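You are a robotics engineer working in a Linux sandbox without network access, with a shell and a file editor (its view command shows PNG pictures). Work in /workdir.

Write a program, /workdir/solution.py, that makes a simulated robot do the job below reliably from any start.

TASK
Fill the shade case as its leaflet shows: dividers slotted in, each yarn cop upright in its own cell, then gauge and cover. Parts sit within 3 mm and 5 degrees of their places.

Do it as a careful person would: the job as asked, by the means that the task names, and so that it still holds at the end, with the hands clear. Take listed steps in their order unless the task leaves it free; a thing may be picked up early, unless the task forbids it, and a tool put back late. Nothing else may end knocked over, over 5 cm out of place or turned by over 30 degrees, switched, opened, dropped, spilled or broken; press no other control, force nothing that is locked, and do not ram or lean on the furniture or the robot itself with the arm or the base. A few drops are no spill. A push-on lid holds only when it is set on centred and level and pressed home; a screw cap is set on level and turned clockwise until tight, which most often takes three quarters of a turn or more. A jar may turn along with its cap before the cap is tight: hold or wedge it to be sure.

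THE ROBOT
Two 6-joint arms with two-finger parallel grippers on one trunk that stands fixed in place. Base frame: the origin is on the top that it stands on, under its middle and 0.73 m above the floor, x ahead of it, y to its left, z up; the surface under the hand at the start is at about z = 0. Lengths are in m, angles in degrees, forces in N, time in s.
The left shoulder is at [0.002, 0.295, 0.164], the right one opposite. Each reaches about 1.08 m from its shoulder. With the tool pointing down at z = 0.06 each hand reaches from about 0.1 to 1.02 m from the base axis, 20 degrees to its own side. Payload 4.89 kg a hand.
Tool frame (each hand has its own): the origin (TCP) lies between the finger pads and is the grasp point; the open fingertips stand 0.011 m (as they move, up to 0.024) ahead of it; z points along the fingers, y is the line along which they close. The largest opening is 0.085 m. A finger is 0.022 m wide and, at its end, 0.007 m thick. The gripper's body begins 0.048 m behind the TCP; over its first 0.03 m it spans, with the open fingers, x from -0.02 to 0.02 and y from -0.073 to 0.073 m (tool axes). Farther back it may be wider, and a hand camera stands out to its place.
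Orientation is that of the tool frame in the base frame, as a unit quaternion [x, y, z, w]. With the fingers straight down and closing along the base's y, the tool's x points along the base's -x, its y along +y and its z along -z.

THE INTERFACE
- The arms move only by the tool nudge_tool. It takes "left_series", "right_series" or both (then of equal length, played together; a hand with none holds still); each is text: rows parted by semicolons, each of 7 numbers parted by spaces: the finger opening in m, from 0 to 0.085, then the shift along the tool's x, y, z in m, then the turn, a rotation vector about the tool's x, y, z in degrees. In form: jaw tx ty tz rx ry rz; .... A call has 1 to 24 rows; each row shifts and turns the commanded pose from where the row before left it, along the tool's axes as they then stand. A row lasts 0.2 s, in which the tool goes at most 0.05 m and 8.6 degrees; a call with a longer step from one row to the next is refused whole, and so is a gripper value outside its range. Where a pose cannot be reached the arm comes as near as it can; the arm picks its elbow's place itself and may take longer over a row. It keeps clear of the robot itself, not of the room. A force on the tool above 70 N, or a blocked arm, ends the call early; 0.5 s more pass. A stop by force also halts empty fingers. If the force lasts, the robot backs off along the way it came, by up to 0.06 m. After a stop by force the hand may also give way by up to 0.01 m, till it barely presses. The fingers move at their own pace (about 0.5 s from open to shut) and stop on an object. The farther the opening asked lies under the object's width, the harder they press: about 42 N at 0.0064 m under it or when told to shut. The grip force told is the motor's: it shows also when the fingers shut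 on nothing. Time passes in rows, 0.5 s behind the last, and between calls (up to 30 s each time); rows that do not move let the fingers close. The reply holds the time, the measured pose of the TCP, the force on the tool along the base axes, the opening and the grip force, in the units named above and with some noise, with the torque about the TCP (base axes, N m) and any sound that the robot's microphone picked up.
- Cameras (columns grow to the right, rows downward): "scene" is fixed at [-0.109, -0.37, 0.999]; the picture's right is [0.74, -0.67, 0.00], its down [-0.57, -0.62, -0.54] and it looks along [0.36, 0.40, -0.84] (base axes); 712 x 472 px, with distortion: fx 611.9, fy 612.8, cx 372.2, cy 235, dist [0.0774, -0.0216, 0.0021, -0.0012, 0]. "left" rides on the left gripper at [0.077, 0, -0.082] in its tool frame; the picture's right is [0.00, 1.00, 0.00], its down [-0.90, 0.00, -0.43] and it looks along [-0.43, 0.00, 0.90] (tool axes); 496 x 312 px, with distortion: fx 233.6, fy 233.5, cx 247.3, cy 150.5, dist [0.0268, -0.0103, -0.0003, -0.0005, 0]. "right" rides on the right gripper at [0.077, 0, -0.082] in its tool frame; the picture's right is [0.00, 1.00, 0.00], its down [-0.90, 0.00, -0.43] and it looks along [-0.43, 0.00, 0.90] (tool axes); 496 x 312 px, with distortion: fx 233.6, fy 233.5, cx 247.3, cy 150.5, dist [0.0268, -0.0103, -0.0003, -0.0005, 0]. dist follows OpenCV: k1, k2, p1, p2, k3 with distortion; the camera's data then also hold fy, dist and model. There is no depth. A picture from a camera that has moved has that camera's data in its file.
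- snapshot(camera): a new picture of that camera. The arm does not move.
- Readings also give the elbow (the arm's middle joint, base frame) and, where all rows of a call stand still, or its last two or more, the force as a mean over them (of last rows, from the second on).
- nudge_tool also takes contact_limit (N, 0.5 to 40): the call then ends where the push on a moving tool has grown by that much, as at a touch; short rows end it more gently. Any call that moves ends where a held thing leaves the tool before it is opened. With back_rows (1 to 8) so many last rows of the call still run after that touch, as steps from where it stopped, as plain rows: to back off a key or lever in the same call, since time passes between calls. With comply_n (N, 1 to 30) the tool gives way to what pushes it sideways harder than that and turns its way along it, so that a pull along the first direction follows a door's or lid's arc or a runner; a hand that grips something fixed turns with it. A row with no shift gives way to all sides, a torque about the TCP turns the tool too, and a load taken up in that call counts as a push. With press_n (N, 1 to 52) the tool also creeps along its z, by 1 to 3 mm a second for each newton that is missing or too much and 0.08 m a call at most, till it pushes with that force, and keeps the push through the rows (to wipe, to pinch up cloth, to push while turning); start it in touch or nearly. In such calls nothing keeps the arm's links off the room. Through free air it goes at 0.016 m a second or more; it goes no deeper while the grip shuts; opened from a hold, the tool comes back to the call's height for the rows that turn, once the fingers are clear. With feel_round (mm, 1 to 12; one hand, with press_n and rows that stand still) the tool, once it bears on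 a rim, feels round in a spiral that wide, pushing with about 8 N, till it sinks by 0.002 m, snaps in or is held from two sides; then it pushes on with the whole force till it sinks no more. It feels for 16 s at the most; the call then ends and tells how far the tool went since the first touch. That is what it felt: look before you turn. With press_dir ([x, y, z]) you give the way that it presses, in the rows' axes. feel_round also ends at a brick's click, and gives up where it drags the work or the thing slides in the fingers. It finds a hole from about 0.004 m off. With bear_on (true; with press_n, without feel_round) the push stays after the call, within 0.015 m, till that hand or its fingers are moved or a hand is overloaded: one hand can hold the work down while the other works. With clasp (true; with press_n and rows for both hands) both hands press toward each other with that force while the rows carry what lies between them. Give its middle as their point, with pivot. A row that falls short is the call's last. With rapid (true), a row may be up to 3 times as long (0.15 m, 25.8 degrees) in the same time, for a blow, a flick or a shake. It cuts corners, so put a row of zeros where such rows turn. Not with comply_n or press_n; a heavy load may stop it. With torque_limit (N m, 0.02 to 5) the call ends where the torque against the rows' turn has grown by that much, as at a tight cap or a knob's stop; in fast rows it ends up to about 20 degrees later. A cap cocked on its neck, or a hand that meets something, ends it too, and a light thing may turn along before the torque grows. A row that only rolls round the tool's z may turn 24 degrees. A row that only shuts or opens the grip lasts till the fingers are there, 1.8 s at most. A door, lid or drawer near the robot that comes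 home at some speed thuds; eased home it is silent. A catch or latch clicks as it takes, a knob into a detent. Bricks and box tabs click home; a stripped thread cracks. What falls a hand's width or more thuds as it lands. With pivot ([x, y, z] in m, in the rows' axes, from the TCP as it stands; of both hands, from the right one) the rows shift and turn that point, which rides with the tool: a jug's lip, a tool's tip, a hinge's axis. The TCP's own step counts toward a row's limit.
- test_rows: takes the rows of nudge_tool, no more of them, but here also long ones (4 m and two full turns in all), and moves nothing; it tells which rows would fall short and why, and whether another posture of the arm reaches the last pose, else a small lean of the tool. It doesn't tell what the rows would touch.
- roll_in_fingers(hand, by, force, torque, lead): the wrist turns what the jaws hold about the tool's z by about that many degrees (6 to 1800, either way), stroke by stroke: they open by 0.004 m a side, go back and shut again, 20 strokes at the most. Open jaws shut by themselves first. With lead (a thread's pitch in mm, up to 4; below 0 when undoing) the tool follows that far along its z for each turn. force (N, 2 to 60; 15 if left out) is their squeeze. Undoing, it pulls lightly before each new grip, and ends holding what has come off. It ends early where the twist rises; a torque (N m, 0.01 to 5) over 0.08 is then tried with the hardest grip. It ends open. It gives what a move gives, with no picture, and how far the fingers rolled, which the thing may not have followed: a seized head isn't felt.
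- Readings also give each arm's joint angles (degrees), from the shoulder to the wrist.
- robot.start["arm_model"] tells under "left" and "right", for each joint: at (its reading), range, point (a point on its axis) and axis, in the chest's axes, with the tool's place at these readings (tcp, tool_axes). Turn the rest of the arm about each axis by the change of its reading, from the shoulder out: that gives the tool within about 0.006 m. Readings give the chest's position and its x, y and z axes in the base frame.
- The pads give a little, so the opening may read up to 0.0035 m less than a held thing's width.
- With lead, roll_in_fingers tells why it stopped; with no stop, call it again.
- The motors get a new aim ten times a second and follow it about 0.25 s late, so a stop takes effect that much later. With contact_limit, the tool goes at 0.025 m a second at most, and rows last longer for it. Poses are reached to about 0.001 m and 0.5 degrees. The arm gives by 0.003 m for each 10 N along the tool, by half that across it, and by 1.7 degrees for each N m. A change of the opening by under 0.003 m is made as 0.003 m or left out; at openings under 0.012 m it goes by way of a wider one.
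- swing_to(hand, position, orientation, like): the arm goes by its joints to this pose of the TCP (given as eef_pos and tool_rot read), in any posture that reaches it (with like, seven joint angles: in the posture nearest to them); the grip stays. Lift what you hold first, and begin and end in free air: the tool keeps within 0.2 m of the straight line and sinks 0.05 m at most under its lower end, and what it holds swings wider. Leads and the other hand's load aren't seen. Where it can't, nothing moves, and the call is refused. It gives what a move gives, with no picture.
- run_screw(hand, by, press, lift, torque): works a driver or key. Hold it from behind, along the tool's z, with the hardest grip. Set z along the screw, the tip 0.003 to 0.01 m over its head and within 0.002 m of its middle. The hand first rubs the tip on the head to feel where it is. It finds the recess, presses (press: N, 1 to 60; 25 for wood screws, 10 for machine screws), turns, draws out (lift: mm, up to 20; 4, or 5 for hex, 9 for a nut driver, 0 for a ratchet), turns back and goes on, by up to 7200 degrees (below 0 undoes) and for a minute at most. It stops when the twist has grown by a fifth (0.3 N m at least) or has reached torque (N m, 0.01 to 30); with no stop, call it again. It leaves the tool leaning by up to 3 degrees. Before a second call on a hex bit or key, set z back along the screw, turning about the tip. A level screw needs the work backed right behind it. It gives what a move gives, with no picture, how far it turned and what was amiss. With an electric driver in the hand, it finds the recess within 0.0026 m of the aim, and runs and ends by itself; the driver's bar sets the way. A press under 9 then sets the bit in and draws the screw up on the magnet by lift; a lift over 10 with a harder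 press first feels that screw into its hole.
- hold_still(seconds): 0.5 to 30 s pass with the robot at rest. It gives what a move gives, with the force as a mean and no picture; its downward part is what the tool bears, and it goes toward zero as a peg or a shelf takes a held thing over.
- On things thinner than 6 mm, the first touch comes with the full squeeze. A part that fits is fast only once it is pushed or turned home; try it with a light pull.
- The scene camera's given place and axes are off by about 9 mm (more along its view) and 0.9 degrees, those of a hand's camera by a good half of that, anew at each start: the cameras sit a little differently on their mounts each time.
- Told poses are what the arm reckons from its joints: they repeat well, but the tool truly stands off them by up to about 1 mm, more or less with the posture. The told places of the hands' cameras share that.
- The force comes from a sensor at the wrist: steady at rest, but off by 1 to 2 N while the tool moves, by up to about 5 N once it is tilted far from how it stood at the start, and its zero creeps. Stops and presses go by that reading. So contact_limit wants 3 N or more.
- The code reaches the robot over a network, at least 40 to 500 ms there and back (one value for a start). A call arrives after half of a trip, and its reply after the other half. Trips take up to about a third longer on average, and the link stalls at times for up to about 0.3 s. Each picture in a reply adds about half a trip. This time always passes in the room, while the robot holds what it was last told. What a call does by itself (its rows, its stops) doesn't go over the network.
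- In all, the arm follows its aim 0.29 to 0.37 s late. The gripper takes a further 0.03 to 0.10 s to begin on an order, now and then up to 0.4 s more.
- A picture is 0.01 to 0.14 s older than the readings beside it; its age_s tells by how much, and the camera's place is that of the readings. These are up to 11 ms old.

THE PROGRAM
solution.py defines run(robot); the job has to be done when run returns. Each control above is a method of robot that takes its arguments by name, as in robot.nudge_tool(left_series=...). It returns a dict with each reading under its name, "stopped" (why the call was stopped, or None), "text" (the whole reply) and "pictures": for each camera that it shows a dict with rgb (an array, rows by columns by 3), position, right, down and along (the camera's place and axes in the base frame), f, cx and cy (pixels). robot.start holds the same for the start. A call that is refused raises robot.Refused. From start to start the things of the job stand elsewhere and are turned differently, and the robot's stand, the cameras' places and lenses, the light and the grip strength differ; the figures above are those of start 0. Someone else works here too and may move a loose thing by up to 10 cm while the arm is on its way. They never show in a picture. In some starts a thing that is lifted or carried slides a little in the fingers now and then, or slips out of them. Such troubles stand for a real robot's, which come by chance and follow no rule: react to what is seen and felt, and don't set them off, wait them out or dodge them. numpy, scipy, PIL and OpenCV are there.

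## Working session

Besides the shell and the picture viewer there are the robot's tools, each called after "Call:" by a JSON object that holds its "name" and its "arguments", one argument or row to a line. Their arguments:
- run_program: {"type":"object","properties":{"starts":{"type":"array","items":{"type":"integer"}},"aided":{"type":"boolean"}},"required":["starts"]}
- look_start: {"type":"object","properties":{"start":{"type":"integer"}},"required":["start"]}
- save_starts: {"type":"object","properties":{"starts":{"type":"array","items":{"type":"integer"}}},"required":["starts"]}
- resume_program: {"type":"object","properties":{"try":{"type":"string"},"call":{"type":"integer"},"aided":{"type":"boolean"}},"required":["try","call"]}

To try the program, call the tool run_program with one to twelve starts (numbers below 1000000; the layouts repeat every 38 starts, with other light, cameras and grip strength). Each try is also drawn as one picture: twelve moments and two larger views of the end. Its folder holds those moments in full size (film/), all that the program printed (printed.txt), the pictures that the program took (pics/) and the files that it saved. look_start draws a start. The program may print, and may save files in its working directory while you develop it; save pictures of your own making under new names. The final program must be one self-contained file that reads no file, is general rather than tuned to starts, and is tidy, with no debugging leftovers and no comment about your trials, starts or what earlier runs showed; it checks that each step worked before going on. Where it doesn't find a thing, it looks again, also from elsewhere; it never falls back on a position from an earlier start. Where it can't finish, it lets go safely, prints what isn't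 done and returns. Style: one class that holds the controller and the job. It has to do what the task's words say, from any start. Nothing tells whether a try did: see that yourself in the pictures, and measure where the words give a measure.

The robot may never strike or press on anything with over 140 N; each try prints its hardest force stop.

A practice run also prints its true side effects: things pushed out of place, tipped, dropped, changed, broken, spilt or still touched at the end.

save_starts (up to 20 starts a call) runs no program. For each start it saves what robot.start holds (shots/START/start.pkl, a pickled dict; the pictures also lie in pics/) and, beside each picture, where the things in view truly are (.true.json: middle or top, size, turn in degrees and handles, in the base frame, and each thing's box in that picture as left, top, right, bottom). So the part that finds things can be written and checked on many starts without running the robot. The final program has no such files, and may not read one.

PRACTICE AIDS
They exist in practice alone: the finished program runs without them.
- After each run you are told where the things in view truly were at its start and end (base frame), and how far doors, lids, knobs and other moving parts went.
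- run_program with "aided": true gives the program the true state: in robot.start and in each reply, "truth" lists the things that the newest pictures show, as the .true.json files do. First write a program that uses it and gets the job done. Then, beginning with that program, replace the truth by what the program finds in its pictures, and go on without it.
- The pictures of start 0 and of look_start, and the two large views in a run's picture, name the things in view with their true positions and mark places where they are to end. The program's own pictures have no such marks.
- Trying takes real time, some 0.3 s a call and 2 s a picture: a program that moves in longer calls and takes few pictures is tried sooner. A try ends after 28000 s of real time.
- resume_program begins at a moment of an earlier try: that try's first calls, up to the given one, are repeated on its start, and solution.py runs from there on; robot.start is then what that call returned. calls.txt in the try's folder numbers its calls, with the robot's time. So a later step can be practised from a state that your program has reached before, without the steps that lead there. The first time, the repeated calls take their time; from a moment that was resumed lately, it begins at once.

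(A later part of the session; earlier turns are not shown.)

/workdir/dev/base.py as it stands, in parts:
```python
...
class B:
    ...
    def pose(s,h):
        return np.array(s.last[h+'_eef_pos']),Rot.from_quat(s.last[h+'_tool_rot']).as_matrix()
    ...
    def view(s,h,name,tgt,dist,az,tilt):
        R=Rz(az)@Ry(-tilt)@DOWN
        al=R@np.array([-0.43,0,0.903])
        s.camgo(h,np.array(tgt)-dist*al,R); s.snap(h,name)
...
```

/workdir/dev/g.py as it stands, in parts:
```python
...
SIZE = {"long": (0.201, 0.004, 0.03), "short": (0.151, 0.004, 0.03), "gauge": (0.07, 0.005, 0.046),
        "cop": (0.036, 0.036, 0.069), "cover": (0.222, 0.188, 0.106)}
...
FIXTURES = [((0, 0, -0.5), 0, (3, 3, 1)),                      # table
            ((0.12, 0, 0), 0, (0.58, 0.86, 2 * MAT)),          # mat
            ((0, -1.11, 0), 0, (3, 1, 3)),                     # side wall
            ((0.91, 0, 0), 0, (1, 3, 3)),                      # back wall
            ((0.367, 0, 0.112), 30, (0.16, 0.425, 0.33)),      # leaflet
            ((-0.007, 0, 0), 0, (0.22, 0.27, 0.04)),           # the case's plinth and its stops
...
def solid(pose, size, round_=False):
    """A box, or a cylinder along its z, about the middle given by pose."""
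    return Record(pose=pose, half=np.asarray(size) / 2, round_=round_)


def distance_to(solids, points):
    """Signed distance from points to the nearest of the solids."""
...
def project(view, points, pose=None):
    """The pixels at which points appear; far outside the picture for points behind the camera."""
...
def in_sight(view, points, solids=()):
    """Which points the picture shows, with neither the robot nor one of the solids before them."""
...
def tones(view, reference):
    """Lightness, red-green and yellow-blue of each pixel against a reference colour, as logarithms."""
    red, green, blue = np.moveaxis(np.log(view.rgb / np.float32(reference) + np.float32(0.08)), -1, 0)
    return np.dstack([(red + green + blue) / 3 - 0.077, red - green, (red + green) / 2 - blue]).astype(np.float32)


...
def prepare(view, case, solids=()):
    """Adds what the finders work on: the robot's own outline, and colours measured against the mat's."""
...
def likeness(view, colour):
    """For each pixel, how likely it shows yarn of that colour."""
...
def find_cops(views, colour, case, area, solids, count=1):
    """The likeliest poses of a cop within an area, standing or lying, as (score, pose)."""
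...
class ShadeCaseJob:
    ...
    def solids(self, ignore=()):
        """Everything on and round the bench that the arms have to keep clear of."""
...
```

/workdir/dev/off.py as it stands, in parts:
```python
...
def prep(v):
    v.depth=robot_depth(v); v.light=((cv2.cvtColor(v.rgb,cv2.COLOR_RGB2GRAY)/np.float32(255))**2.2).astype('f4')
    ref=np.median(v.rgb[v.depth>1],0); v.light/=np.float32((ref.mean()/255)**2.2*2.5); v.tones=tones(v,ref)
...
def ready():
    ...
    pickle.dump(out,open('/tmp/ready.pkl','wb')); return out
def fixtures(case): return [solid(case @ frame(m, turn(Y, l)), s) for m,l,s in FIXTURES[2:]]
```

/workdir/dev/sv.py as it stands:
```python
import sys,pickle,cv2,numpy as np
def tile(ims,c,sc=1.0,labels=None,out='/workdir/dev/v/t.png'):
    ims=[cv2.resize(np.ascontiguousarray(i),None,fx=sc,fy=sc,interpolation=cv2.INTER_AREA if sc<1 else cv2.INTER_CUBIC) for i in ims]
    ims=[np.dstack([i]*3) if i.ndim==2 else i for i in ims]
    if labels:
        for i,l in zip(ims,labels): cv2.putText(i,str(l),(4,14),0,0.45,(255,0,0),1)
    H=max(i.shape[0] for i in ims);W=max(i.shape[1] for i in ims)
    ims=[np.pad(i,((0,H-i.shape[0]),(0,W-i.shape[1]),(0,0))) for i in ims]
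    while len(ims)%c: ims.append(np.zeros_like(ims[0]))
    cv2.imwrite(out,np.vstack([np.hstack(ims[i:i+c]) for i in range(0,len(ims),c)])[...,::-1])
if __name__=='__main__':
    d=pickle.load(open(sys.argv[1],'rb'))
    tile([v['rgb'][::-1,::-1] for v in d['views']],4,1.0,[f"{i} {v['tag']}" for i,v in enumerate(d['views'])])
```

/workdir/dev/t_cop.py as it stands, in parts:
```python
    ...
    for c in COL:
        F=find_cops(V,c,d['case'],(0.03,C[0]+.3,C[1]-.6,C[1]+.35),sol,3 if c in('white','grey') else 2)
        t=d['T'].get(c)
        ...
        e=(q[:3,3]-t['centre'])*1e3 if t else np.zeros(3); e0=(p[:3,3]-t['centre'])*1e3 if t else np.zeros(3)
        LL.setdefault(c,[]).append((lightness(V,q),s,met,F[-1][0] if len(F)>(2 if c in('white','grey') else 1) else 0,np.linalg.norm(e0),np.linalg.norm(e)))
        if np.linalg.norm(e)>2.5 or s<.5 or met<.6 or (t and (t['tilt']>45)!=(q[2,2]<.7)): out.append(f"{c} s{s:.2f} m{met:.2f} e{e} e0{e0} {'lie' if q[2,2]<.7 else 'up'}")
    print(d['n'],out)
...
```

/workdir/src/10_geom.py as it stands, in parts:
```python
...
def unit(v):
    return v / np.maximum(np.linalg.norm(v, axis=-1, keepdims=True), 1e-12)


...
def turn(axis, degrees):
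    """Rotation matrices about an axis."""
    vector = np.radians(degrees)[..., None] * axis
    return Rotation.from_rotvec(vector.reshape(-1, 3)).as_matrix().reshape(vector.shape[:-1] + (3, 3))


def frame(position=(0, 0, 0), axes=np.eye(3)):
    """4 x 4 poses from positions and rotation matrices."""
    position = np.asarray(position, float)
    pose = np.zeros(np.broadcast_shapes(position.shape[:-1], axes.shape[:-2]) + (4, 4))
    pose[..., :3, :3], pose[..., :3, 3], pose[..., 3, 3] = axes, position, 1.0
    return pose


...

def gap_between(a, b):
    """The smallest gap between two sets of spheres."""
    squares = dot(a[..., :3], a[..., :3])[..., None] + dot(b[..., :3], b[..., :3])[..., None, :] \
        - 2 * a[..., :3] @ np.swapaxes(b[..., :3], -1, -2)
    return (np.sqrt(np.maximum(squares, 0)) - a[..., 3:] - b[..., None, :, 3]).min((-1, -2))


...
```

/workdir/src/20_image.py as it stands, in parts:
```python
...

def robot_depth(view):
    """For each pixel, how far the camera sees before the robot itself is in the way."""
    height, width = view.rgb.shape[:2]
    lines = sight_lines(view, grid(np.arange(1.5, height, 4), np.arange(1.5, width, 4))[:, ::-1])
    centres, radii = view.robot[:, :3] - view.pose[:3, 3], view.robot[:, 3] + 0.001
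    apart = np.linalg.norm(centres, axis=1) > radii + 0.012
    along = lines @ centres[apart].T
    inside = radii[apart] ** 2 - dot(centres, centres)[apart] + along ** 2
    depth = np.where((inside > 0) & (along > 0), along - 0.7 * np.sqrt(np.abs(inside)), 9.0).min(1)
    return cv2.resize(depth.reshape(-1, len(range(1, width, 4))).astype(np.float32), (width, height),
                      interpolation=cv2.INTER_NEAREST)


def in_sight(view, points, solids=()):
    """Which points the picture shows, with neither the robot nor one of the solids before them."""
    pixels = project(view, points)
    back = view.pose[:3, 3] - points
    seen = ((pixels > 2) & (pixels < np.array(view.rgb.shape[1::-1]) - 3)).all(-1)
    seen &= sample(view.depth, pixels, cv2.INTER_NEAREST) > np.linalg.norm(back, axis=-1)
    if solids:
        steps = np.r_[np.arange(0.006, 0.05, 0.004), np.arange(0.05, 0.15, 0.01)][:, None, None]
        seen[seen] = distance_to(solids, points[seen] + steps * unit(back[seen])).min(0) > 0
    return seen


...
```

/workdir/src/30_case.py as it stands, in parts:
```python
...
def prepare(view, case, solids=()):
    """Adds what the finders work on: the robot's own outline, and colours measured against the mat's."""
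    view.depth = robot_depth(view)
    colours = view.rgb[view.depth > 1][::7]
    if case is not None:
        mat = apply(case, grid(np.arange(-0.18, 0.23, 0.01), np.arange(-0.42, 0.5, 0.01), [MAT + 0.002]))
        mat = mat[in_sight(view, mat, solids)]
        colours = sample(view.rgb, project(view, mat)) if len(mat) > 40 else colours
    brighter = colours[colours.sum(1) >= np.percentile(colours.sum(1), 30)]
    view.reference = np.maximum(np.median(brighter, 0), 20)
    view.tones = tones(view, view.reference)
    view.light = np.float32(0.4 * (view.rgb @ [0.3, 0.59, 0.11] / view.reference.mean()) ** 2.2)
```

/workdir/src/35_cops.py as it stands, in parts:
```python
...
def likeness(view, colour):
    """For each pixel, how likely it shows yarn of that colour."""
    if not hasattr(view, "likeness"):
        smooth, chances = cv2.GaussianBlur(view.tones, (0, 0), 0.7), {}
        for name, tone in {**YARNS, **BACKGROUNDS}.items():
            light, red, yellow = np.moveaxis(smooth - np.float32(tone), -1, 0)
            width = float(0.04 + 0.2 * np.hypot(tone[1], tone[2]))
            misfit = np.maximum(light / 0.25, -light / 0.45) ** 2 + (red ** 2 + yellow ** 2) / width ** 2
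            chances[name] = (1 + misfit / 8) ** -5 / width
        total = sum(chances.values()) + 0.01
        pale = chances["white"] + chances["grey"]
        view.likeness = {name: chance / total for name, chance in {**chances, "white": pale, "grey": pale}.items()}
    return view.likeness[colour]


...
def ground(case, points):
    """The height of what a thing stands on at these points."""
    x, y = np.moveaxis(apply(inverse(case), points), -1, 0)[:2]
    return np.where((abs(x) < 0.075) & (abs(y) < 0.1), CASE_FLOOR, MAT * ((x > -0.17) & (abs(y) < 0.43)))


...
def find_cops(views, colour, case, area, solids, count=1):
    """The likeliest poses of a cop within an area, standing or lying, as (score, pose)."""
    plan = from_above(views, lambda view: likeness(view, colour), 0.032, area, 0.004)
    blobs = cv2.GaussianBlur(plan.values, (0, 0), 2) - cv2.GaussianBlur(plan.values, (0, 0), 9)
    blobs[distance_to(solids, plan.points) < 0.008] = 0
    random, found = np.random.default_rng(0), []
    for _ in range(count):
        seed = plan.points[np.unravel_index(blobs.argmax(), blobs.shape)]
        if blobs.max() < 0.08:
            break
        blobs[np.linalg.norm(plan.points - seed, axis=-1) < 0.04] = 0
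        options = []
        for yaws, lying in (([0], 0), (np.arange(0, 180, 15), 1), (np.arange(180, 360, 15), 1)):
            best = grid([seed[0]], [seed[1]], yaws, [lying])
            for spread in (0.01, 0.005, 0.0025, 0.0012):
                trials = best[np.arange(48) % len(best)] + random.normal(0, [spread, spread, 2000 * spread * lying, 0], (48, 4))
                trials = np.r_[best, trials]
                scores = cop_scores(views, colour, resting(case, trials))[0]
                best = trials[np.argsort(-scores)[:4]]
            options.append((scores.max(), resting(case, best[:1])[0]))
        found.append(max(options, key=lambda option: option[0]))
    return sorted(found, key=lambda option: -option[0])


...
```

View /workdir/dev/v/t.png

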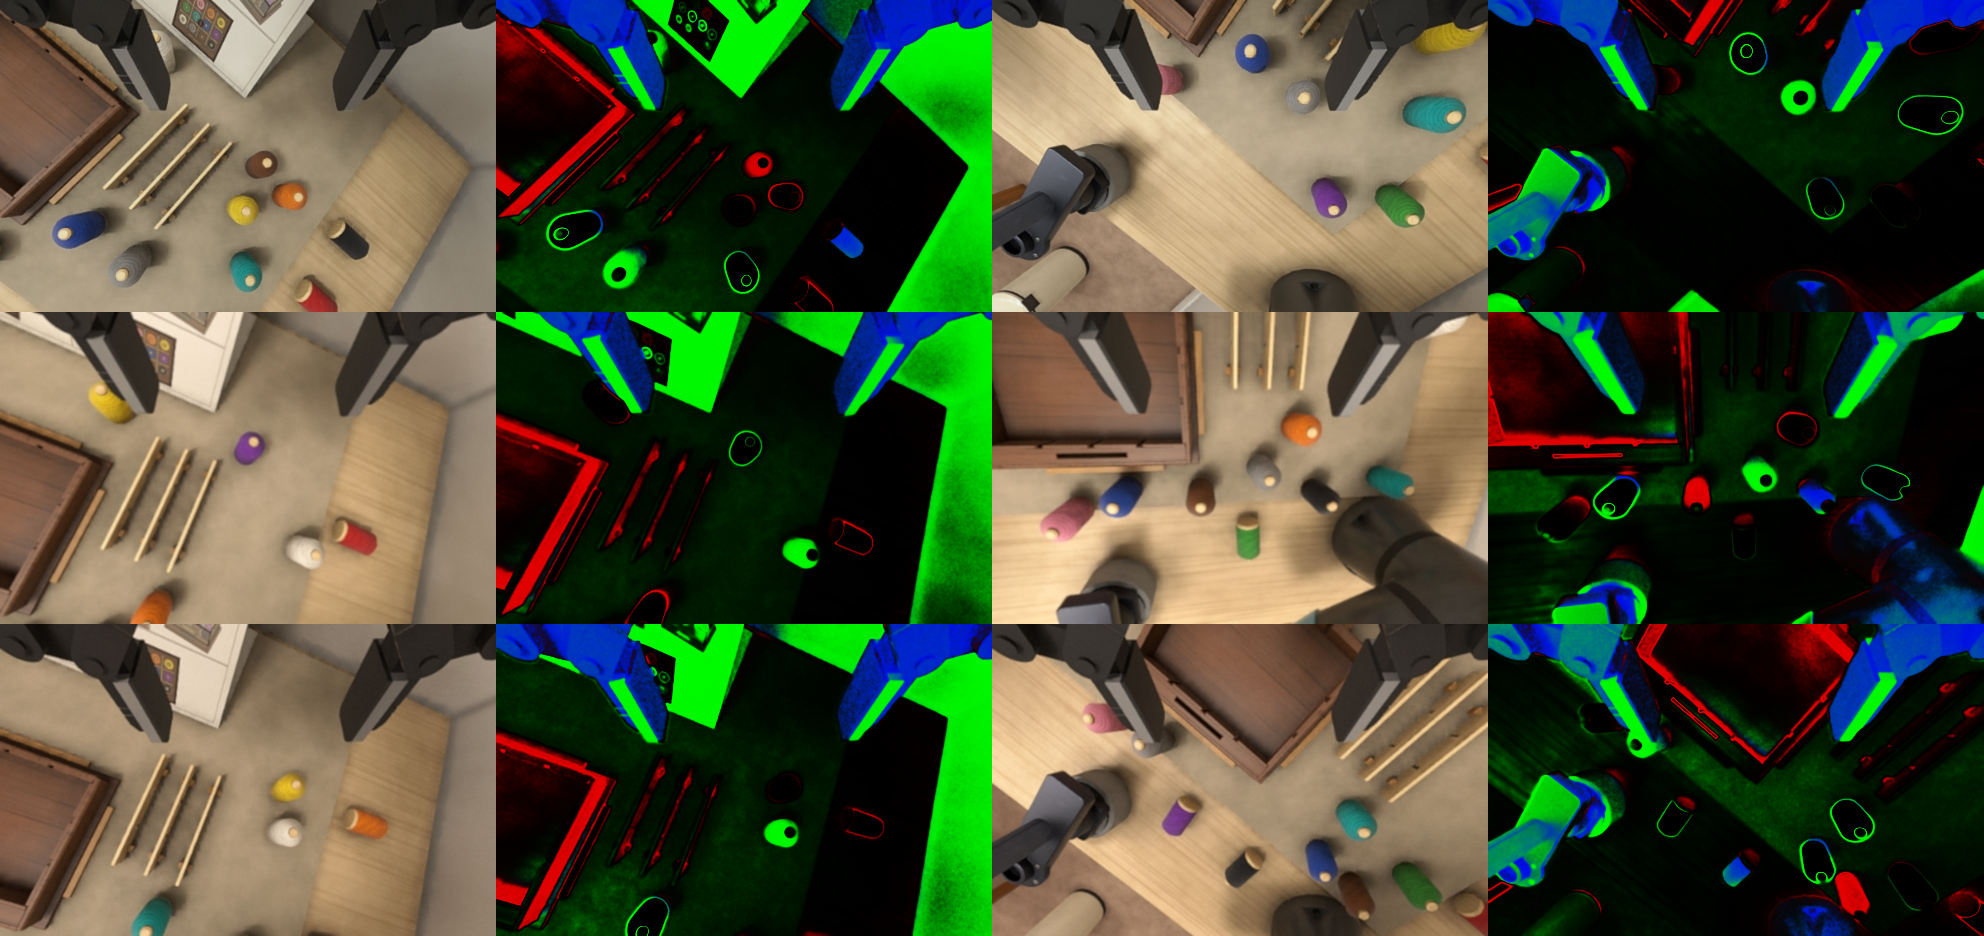

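```bash
cd /workdir && python - <<'E'
s=open('src/35_cops.py').read()
s=s.replace("blobs = cv2.GaussianBlur(plan.values, (0, 0), 2) - cv2.GaussianBlur(plan.values, (0, 0), 9)",
"blobs = cv2.morphologyEx(cv2.GaussianBlur(plan.values, (0, 0), 2), cv2.MORPH_TOPHAT, np.ones((15, 15)))")
s=s.replace("MAT * ((x > -0.17) & (abs(y) < 0.43))","MAT * ((x > -0.179) & (abs(y) < 0.439))")
s=s.replace("""        blobs[np.linalg.norm(plan.points - seed, axis=-1) < 0.04] = 0
        options = []""","""        options = []""")
s=s.replace("""        found.append(max(options, key=lambda option: option[0]))
""","""        score, pose = max(options, key=lambda option: option[0])
        blobs[np.minimum(np.linalg.norm(plan.points - seed, axis=-1), distance_to([solid(pose, SIZE["cop"])], plan.points)) < 0.025] = 0
        if all(np.linalg.norm(pose[:3, 3] - other[:3, 3]) > 0.03 for _, other in found):
            found.append((score, pose))
""")
open('src/35_cops.py','w').write(s)
s=open('dev/t_cop.py').read()
s=s.replace("3 if c in","4 if c in").replace("F[-1][0] if len(F)>(2 if c in('white','grey') else 1) else 0","F[1+(c in('white','grey'))][0] if len(F)>(2 if c in('white','grey') else 1) else 0").replace(">2.5 or s<.5 or met<.6",">4 or s<.45 or met<.45")
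open('dev/t_cop.py','w').write(s)
E
cd dev && python t_cop.py 16
```

```text
0 ['white s0.29 m0.19 e[  14.43 -524.25  -26.19] e0[  16.16 -526.73  -26.  ] lie', 'grey s0.41 m0.00 e[ 199.33 -368.77  -26.  ] e0[ 199.33 -368.77  -26.  ] lie']
2 ['white s0.36 m0.40 e[ 274.64 -447.42  -26.16] e0[ 276.61 -448.82  -26.  ] lie', 'grey s0.36 m0.00 e[ 296.61 -700.82  -26.  ] e0[ 296.61 -700.82  -26.  ] lie']
5 ['white s0.27 m0.42 e[-128.81 -211.54  -26.09] e0[-131.38 -211.45  -26.  ] lie', 'grey s0.29 m0.00 e[ -26.68 -409.57  -26.  ] e0[ -26.68 -409.57  -26.  ] lie']
6 ['green s0.71 m0.47 e[ -2.06  -7.43 -19.69] e0[ -1.04  -6.73 -20.  ] lie', 'white s0.38 m0.25 e[ 301.94 -452.54  -26.13] e0[ 301.41 -454.9   -26.  ] lie', 'grey s0.38 m0.00 e[  94.41 -344.9   -26.  ] e0[  94.41 -344.9   -26.  ] lie']
12 ['white s0.73 m0.65 e[207.37  -0.23  -0.33] e0[208.11  -0.2    0.  ] lie', 'black s0.45 m0.76 e[ 0.29 -1.79 -1.67] e0[ 0.94 -2.52 -0.5 ] up']
13 ['grey s0.67 m0.32 e[ 248.4  -381.08   -0.52] e0[ 246.08 -384.33   -0.5 ] up', 'black s0.39 m0.54 e[ 1.52  0.66 -0.29] e0[1.85 1.75 0.  ] lie']
14 ['white s0.30 m0.57 e[  25.52 -527.21  -25.96] e0[  23.6  -527.62  -26.  ] lie', 'grey s0.36 m0.00 e[ 221.06 -504.7   -26.  ] e0[ 219.85 -504.77  -26.  ] lie']
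19 []
20 ['grey s0.71 m0.46 e[  91.82 -116.96   -0.6 ] e0[  93.79 -120.33   -0.5 ] up']
21 ['white s0.31 m0.23 e[ 195.8  -409.59  -26.12] e0[ 197.24 -411.4   -26.  ] lie', 'grey s0.55 m0.00 e[113.29 277.85 -17.01] e0[114.32 277.16 -17.  ] lie']
23 ['grey s0.69 m0.56 e[ -83.68 -323.15    0.11] e0[ -83.5  -324.37   -0.5 ] up']
28 ['white s0.66 m0.66 e[ -41.12 -101.      0.06] e0[ -41.11 -100.66   -0.5 ] up']
29 ['grey s0.74 m0.52 e[ -16.8  -167.46  -25.91] e0[ -17.07 -168.9   -26.  ] lie']
32 ['grey s0.60 m0.44 e[-112.81 -110.95   -0.66] e0[-113.92 -111.68   -0.5 ] up']
35 ['white s0.29 m0.32 e[  14.01 -269.19  -26.06] e0[  17.04 -270.03  -26.  ] lie', 'grey s0.29 m0.00 e[ 150.7  -460.11  -26.07] e0[ 151.04 -461.03  -26.  ] lie']
36 ['white s0.28 m0.27 e[  90.26 -333.51  -26.14] e0[  92.74 -335.44  -26.  ] lie', 'grey s0.28 m0.00 e[ 269.74 -581.44  -26.  ] e0[ 269.74 -581.44  -26.  ] lie']
32.980515241622925
red     [-0.67 -0.57 -0.42] [0.66 0.73 0.82] [0.55 0.87 0.94] [0. 0. 0.] [0.65 1.51 4.61] [0.42 1.25 2.94]
pink    [-0.16  0.06  0.23] [0.5  0.72 0.83] [0.67 0.82 0.94] [0.   0.   0.12] [0.59 1.59 3.21] [0.18 0.88 2.51]
orange  [-0.46 -0.36 -0.29] [0.53 0.59 0.66] [0.66 0.85 1.  ] [0.13 0.16 0.19] [0.53 1.5  2.71] [0.46 1.29 2.1 ]
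yellow  [-0.23 -0.17 -0.07] [0.58 0.61 0.7 ] [0.6  0.88 0.97] [0.11 0.14 0.25] [0.62 1.26 3.45] [0.29 1.6  2.69]
green   [-0.67 -0.52 -0.4 ] [0.71 0.81 0.89] [0.47 0.84 0.94] [0. 0. 0.] [ 0.66  1.6  21.13] [ 0.36  1.5  21.14]
teal    [-0.45 -0.34 -0.28] [0.66 0.74 0.81] [0.47 0.83 0.94] [0. 0. 0.] [0.99 2.15 4.19] [0.55 1.14 2.66]
blue    [-0.78 -0.53 -0.34] [0.64 0.72 0.78] [0.52 0.85 0.93] [0. 0. 0.] [0.63 1.45 3.77] [0.52 1.06 2.34]
purple  [-0.47 -0.34 -0.27] [0.71 0.78 0.85] [0.52 0.82 0.95] [0. 0. 0.] [0.98 2.14 3.38] [0.78 1.29 2.42]
white   [-0.08  0.01  0.37] [0.27 0.49 0.74] [0.19 0.61 0.92] [0.   0.29 0.42] [  1.1  229.21 546.31] [  0.17 228.21 544.65]
grey    [-0.11  0.02  0.36] [0.28 0.57 0.74] [0.   0.16 0.96] [0.   0.29 0.42] [  1.75 346.74 761.45] [  0.62 346.17 761.45]
brown   [-0.71 -0.64 -0.53] [0.45 0.56 0.64] [0.61 0.82 1.  ] [0.15 0.26 0.39] [0.55 1.63 3.93] [0.24 1.45 3.25]
black   [-1.19 -0.96 -0.75] [0.39 0.55 0.6 ] [0.54 0.82 0.96] [0.   0.   0.36] [0.   0.   3.44] [0.   0.   2.47]
```

```bash
cd /workdir && python - <<'E'
s=open('src/35_cops.py').read()
s=s.replace("0.032, area, 0.004)","0.032, np.add(area, [-0.05, 0.05] * 2), 0.004)")
s=s.replace("blobs[distance_to(solids, plan.points) < 0.008] = 0","blobs[distance_to(solids, plan.points) < 0.012] = 0\n    blobs = np.pad(blobs[10:-10, 10:-10], 10)")
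open('src/35_cops.py','w').write(s)
E
cd dev && python t_cop.py 16 | cut -c1-250
```

```text
0 []
2 ['white s0.49 m0.64 e[-21.13 255.01  -0.33] e0[-19.93 254.29  -0.5 ] up']
5 []
6 ['green s0.71 m0.59 e[ -1.59  -8.25 -19.53] e0[ -1.14  -7.14 -20.  ] lie', 'white s0.67 m0.74 e[ 207.07 -109.67   -0.78] e0[ 206.38 -111.22   -0.5 ] up']
12 ['black s0.45 m0.76 e[ 0.3  -1.79 -1.66] e0[ 0.89 -2.3  -0.5 ] up']
13 ['grey s0.45 m0.87 e[-0.25  0.46  0.37] e0[-0.53  1.17 -0.5 ] up', 'black s0.40 m0.77 e[ 0.9   0.14 -0.87] e0[-2.17 -2.65  0.  ] lie']
14 []
19 []
20 []
21 []
23 []
28 []
29 []
32 []
35 ['grey s0.63 m0.38 e[ 135.22 -190.4    -0.3 ] e0[ 133.39 -192.33   -0.5 ] up']
36 ['grey s0.41 m0.35 e[ -7.17   9.59 -17.47] e0[ -7.19   6.89 -17.  ] lie']
36.04505944252014
red     [-0.67 -0.57 -0.42] [0.66 0.73 0.82] [0.56 0.88 0.94] [0. 0. 0.] [0.08 1.62 4.53] [0.42 1.24 2.92]
pink    [-0.16  0.06  0.23] [0.51 0.72 0.82] [0.68 0.82 0.94] [0.   0.08 0.12] [0.65 1.66 4.64] [0.22 0.88 2.56]
orange  [-0.46 -0.36 -0.29] [0.53 0.59 0.66] [0.67 0.85 1.  ] [0.12 0.16 0.19] [0.56 1.44 2.59] [0.48 1.28 2.08]
yellow  [-0.23 -0.16 -0.07] [0.57 0.61 0.7 ] [0.59 0.88 0.98] [0.09 0.14 0.25] [0.59 1.46 2.75] [0.25 1.58 2.7 ]
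green   [-0.67 -0.52 -0.41] [0.71 0.81 0.89] [0.59 0.85 0.94] [0.   0.   0.46] [ 0.51  1.72 21.27] [ 0.41  1.48 21.26]
teal    [-0.45 -0.34 -0.28] [0.66 0.74 0.81] [0.48 0.83 0.94] [0. 0. 0.] [0.9  2.15 4.5 ] [0.56 1.14 2.62]
blue    [-0.79 -0.53 -0.34] [0.64 0.71 0.78] [0.52 0.85 0.93] [0. 0. 0.] [0.52 1.48 2.86] [0.55 1.08 2.35]
purple  [-0.47 -0.35 -0.27] [0.71 0.78 0.85] [0.53 0.83 0.95] [0. 0. 0.] [1.12 2.39 3.36] [0.78 1.24 2.14]
white   [-0.16  0.32  0.41] [0.49 0.62 0.74] [0.64 0.8  0.91] [0.37 0.49 0.59] [  0.33   1.82 255.07] [  0.17   0.95 255.89]
grey    [-0.23 -0.1   0.4 ] [0.41 0.62 0.73] [0.35 0.85 1.  ] [0.37 0.49 0.59] [  0.86   2.02 234.06] [  0.54   1.16 233.54]
brown   [-0.71 -0.64 -0.53] [0.45 0.55 0.63] [0.63 0.82 1.  ] [0.1  0.26 0.39] [0.66 2.04 4.1 ] [0.24 1.43 3.12]
black   [-1.19 -0.95 -0.83] [0.4  0.55 0.6 ] [0.57 0.81 0.96] [0.   0.   0.32] [0.   0.   3.82] [0.   0.   2.46]
```

```bash
cd /workdir/dev && cat > t_cop2.py <<'E'
from off import *
D=ready(); ims=[];lab=[]
def crops(V,p,n=3,r=40):
    out=[]
    for v in V:
        if in_sight(v,p[None])[0] and len(out)<n:
            x,y=np.int32(project(v,p)); f=lambda im:np.pad(im,((r,r),(r,r),(0,0)))[y:y+2*r,x:x+2*r]
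            out.append(np.hstack([f(v.rgb),f(np.uint8(np.dstack([likeness(v,'grey')*255]*2+[(v.depth<1)*200])))]))
    return np.hstack(out+[np.zeros((2*r,4*r,3),'u1')]*(n-len(out)))
for d in D:
    V=[v for v in d['views'] if v.tag in('find','cop')]; sol=fixtures(d['case']); C=d['C']
    for v in V: prepare(v,d['case'],sol)
    F=find_cops(V,'grey',d['case'],(0.03,C[0]+.3,C[1]-.6,C[1]+.35),sol,4)
    T=[np.array(d['T'][c]['centre']) for c in('white','grey') if c in d['T']]
    for s,p in F:
        if s>.4 and min(np.linalg.norm(p[:3,3]-t) for t in T)>.01: ims.append(crops(V,p[:3,3])); lab.append(f"F{d['n']} {s:.2f} {p[:3,3]}")
    for t in T:
        if min(np.linalg.norm(p[:3,3]-t) for s,p in F)>.01: ims.append(crops(V,t)); lab.append(f"MISS{d['n']} {t}")
tile(ims,3,1.35,lab)
E
python t_cop2.py
```

```text
(no output)
```

View /workdir/dev/v/t.png

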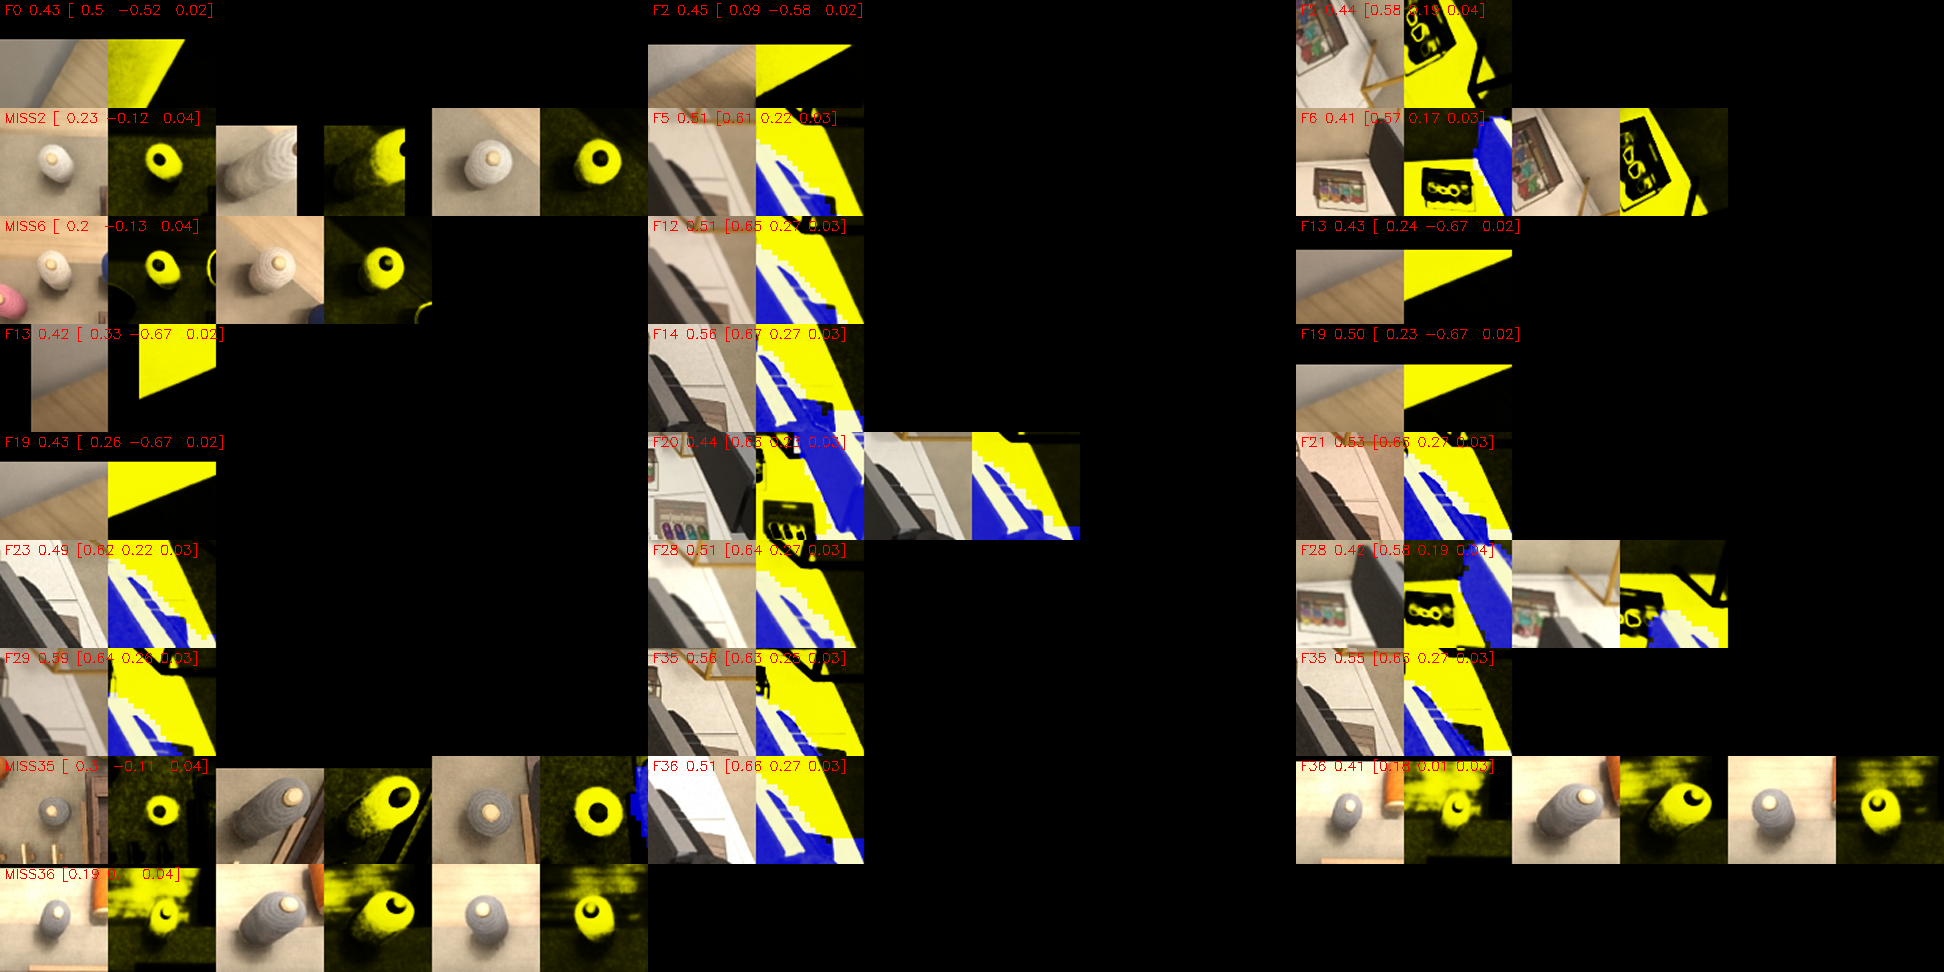

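```bash
cd /workdir && python - <<'E'
s=open('src/10_geom.py').read()
s=s.replace('''def gap_between(''','''def first_hit(solids, starts, lines):
    """How far rays go before they meet the box round one of the solids."""
    nearest = np.full(lines.shape[:-1], np.inf)
    for shape in solids:
        start, line = (starts - shape.pose[:3, 3]) @ shape.pose[:3, :3], lines @ shape.pose[:3, :3] + 1e-12
        enter, leave = (-np.sign(line) * shape.half - start) / line, (np.sign(line) * shape.half - start) / line
        enter, leave = np.maximum(enter.max(-1), 0), leave.min(-1)
        nearest = np.where(enter < leave, np.minimum(nearest, enter), nearest)
    return nearest


def fixtures(case):
    """The table, the mat, the two walls, the leaflet and the case as solids."""
    return [solid(case @ frame(middle, turn(Y, lean)), size) for middle, lean, size in FIXTURES]


def gap_between(''')
open('src/10_geom.py','w').write(s)
s=open('src/20_image.py').read()
s=s.replace('''def robot_depth(view):
    """For each pixel, how far the camera sees before the robot itself is in the way."""''','''def free_sight(view, case):
    """For each pixel, how far the camera sees before the robot is in the way; zero on the walls and the leaflet."""''')
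s=s.replace('''9.0).min(1)
''','''9.0).min(1)
    if case is not None:
        bench = fixtures(case)
        backdrop = [solid(shape.pose, 2 * shape.half + 0.012) for shape in bench[2:5]]
        depth[first_hit(backdrop, view.pose[:3, 3], lines) < first_hit(bench[:1], view.pose[:3, 3], lines)] = 0
''')
s=s.replace('''        steps = np.r_[np.arange(0.006, 0.05, 0.004), np.arange(0.05, 0.15, 0.01)][:, None, None]
        seen[seen] = distance_to(solids, points[seen] + steps * unit(back[seen])).min(0) > 0
''','''        lines = unit(back[seen])
        seen[seen] = first_hit(solids, points[seen] + 0.006 * lines, lines) > np.linalg.norm(back[seen], axis=-1)
''')
open('src/20_image.py','w').write(s)
s=open('src/30_case.py').read()
s=s.replace("view.depth = robot_depth(view)","view.depth = free_sight(view, case)")
s=s.replace("np.arange(-0.18, 0.23, 0.01), np.arange(-0.42, 0.5, 0.01)","np.arange(-0.16, 0.39, 0.01), np.arange(-0.42, 0.43, 0.01)")
open('src/30_case.py','w').write(s)
s=open('src/35_cops.py').read()
s=s.replace('''pale = chances["white"] + chances["grey"]''','''pale = (chances["white"] + chances["grey"]) * np.where(view.rgb[..., 0] > 250, np.float32(0.4), np.float32(1))''')
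open('src/35_cops.py','w').write(s)
s=open('dev/off.py').read()
s=s.replace("robot_depth(v)","free_sight(v,None)").replace("def fixtures(case): return [solid(case @ frame(m, turn(Y, l)), s) for m,l,s in FIXTURES[2:]]","_fx=fixtures\ndef fixtures(case): return _fx(case)[2:]")
open('dev/off.py','w').write(s)
E
cd dev && python t_cop.py 16 | cut -c1-250
```

```text
0 []
2 ['brown s0.44 m0.96 e[ 0.79  0.27 -0.91] e0[-0.41  1.98 -0.5 ] up']
5 []
6 ['green s0.71 m0.59 e[ -1.59  -8.25 -19.52] e0[ -1.14  -7.14 -20.  ] lie']
12 ['grey s0.74 m0.44 e[ 1.51  0.72 -0.08] e0[ 2.06 -0.68  0.  ] lie', 'black s0.44 m0.76 e[ 0.29 -1.79 -1.69] e0[ 0.6  -2.35 -0.5 ] up']
13 ['black s0.40 m0.77 e[ 0.88  0.18 -0.82] e0[-1.76 -3.75  0.  ] lie']
14 []
19 []
20 []
21 []
23 []
28 []
29 []
32 []
35 []
36 []
37.26864290237427
red     [-0.67 -0.57 -0.42] [0.66 0.73 0.82] [0.55 0.88 0.94] [0. 0. 0.] [0.08 1.62 4.53] [0.42 1.24 2.95]
pink    [-0.16  0.06  0.23] [0.51 0.72 0.82] [0.67 0.82 0.94] [0.   0.09 0.13] [0.65 1.75 4.64] [0.22 0.87 2.58]
orange  [-0.46 -0.36 -0.29] [0.53 0.59 0.66] [0.67 0.85 1.  ] [0.13 0.16 0.19] [0.56 1.42 2.59] [0.47 1.3  2.09]
yellow  [-0.23 -0.16 -0.07] [0.58 0.62 0.7 ] [0.58 0.87 0.98] [0.09 0.14 0.25] [0.59 1.55 2.75] [0.24 1.56 2.72]
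green   [-0.67 -0.52 -0.4 ] [0.71 0.81 0.89] [0.59 0.84 0.94] [0.   0.   0.46] [ 0.51  1.72 21.27] [ 0.34  1.48 21.26]
teal    [-0.45 -0.34 -0.28] [0.66 0.74 0.81] [0.48 0.83 0.94] [0. 0. 0.] [0.92 2.15 4.5 ] [0.6  1.14 2.62]
blue    [-0.79 -0.53 -0.34] [0.64 0.71 0.77] [0.52 0.85 0.93] [0. 0. 0.] [0.52 1.48 2.86] [0.54 1.06 2.35]
purple  [-0.47 -0.35 -0.27] [0.71 0.78 0.85] [0.53 0.82 0.95] [0. 0. 0.] [1.12 2.23 2.81] [0.78 1.23 2.3 ]
white   [0.25 0.33 0.41] [0.45 0.61 0.74] [0.65 0.81 0.91] [0.13 0.2  0.27] [0.66 1.49 2.58] [0.17 0.95 2.59]
grey    [-0.23 -0.11 -0.05] [0.46 0.62 0.74] [0.44 0.87 1.  ] [0.13 0.2  0.27] [0.92 1.95 4.26] [0.62 1.14 1.85]
brown   [-0.72 -0.64 -0.53] [0.44 0.55 0.62] [0.63 0.82 1.  ] [0.1  0.26 0.39] [0.65 2.   4.1 ] [0.24 1.43 3.12]
black   [-1.19 -0.95 -0.83] [0.4  0.55 0.6 ] [0.57 0.81 0.96] [0.   0.   0.25] [0.   0.   4.14] [0.   0.   2.48]
```

```bash
cd /workdir/dev && cat > t_kit.py <<'E'
from off import *
D=ready(); ims=[]
for k in (0,3,7,12):
    d=D[k]; V=[v for v in d['views'] if v.tag=='kit']
    for v in V:
        prepare(v,d['case'],fixtures(d['case'])); ims.append(v.rgb[::-1,::-1])
    ims.append(np.uint8(np.clip(60+V[-1].tones[::-1,::-1,2]*300,0,255)))
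tile(ims,4)
E
python t_kit.py
```

```text
(no output)
```

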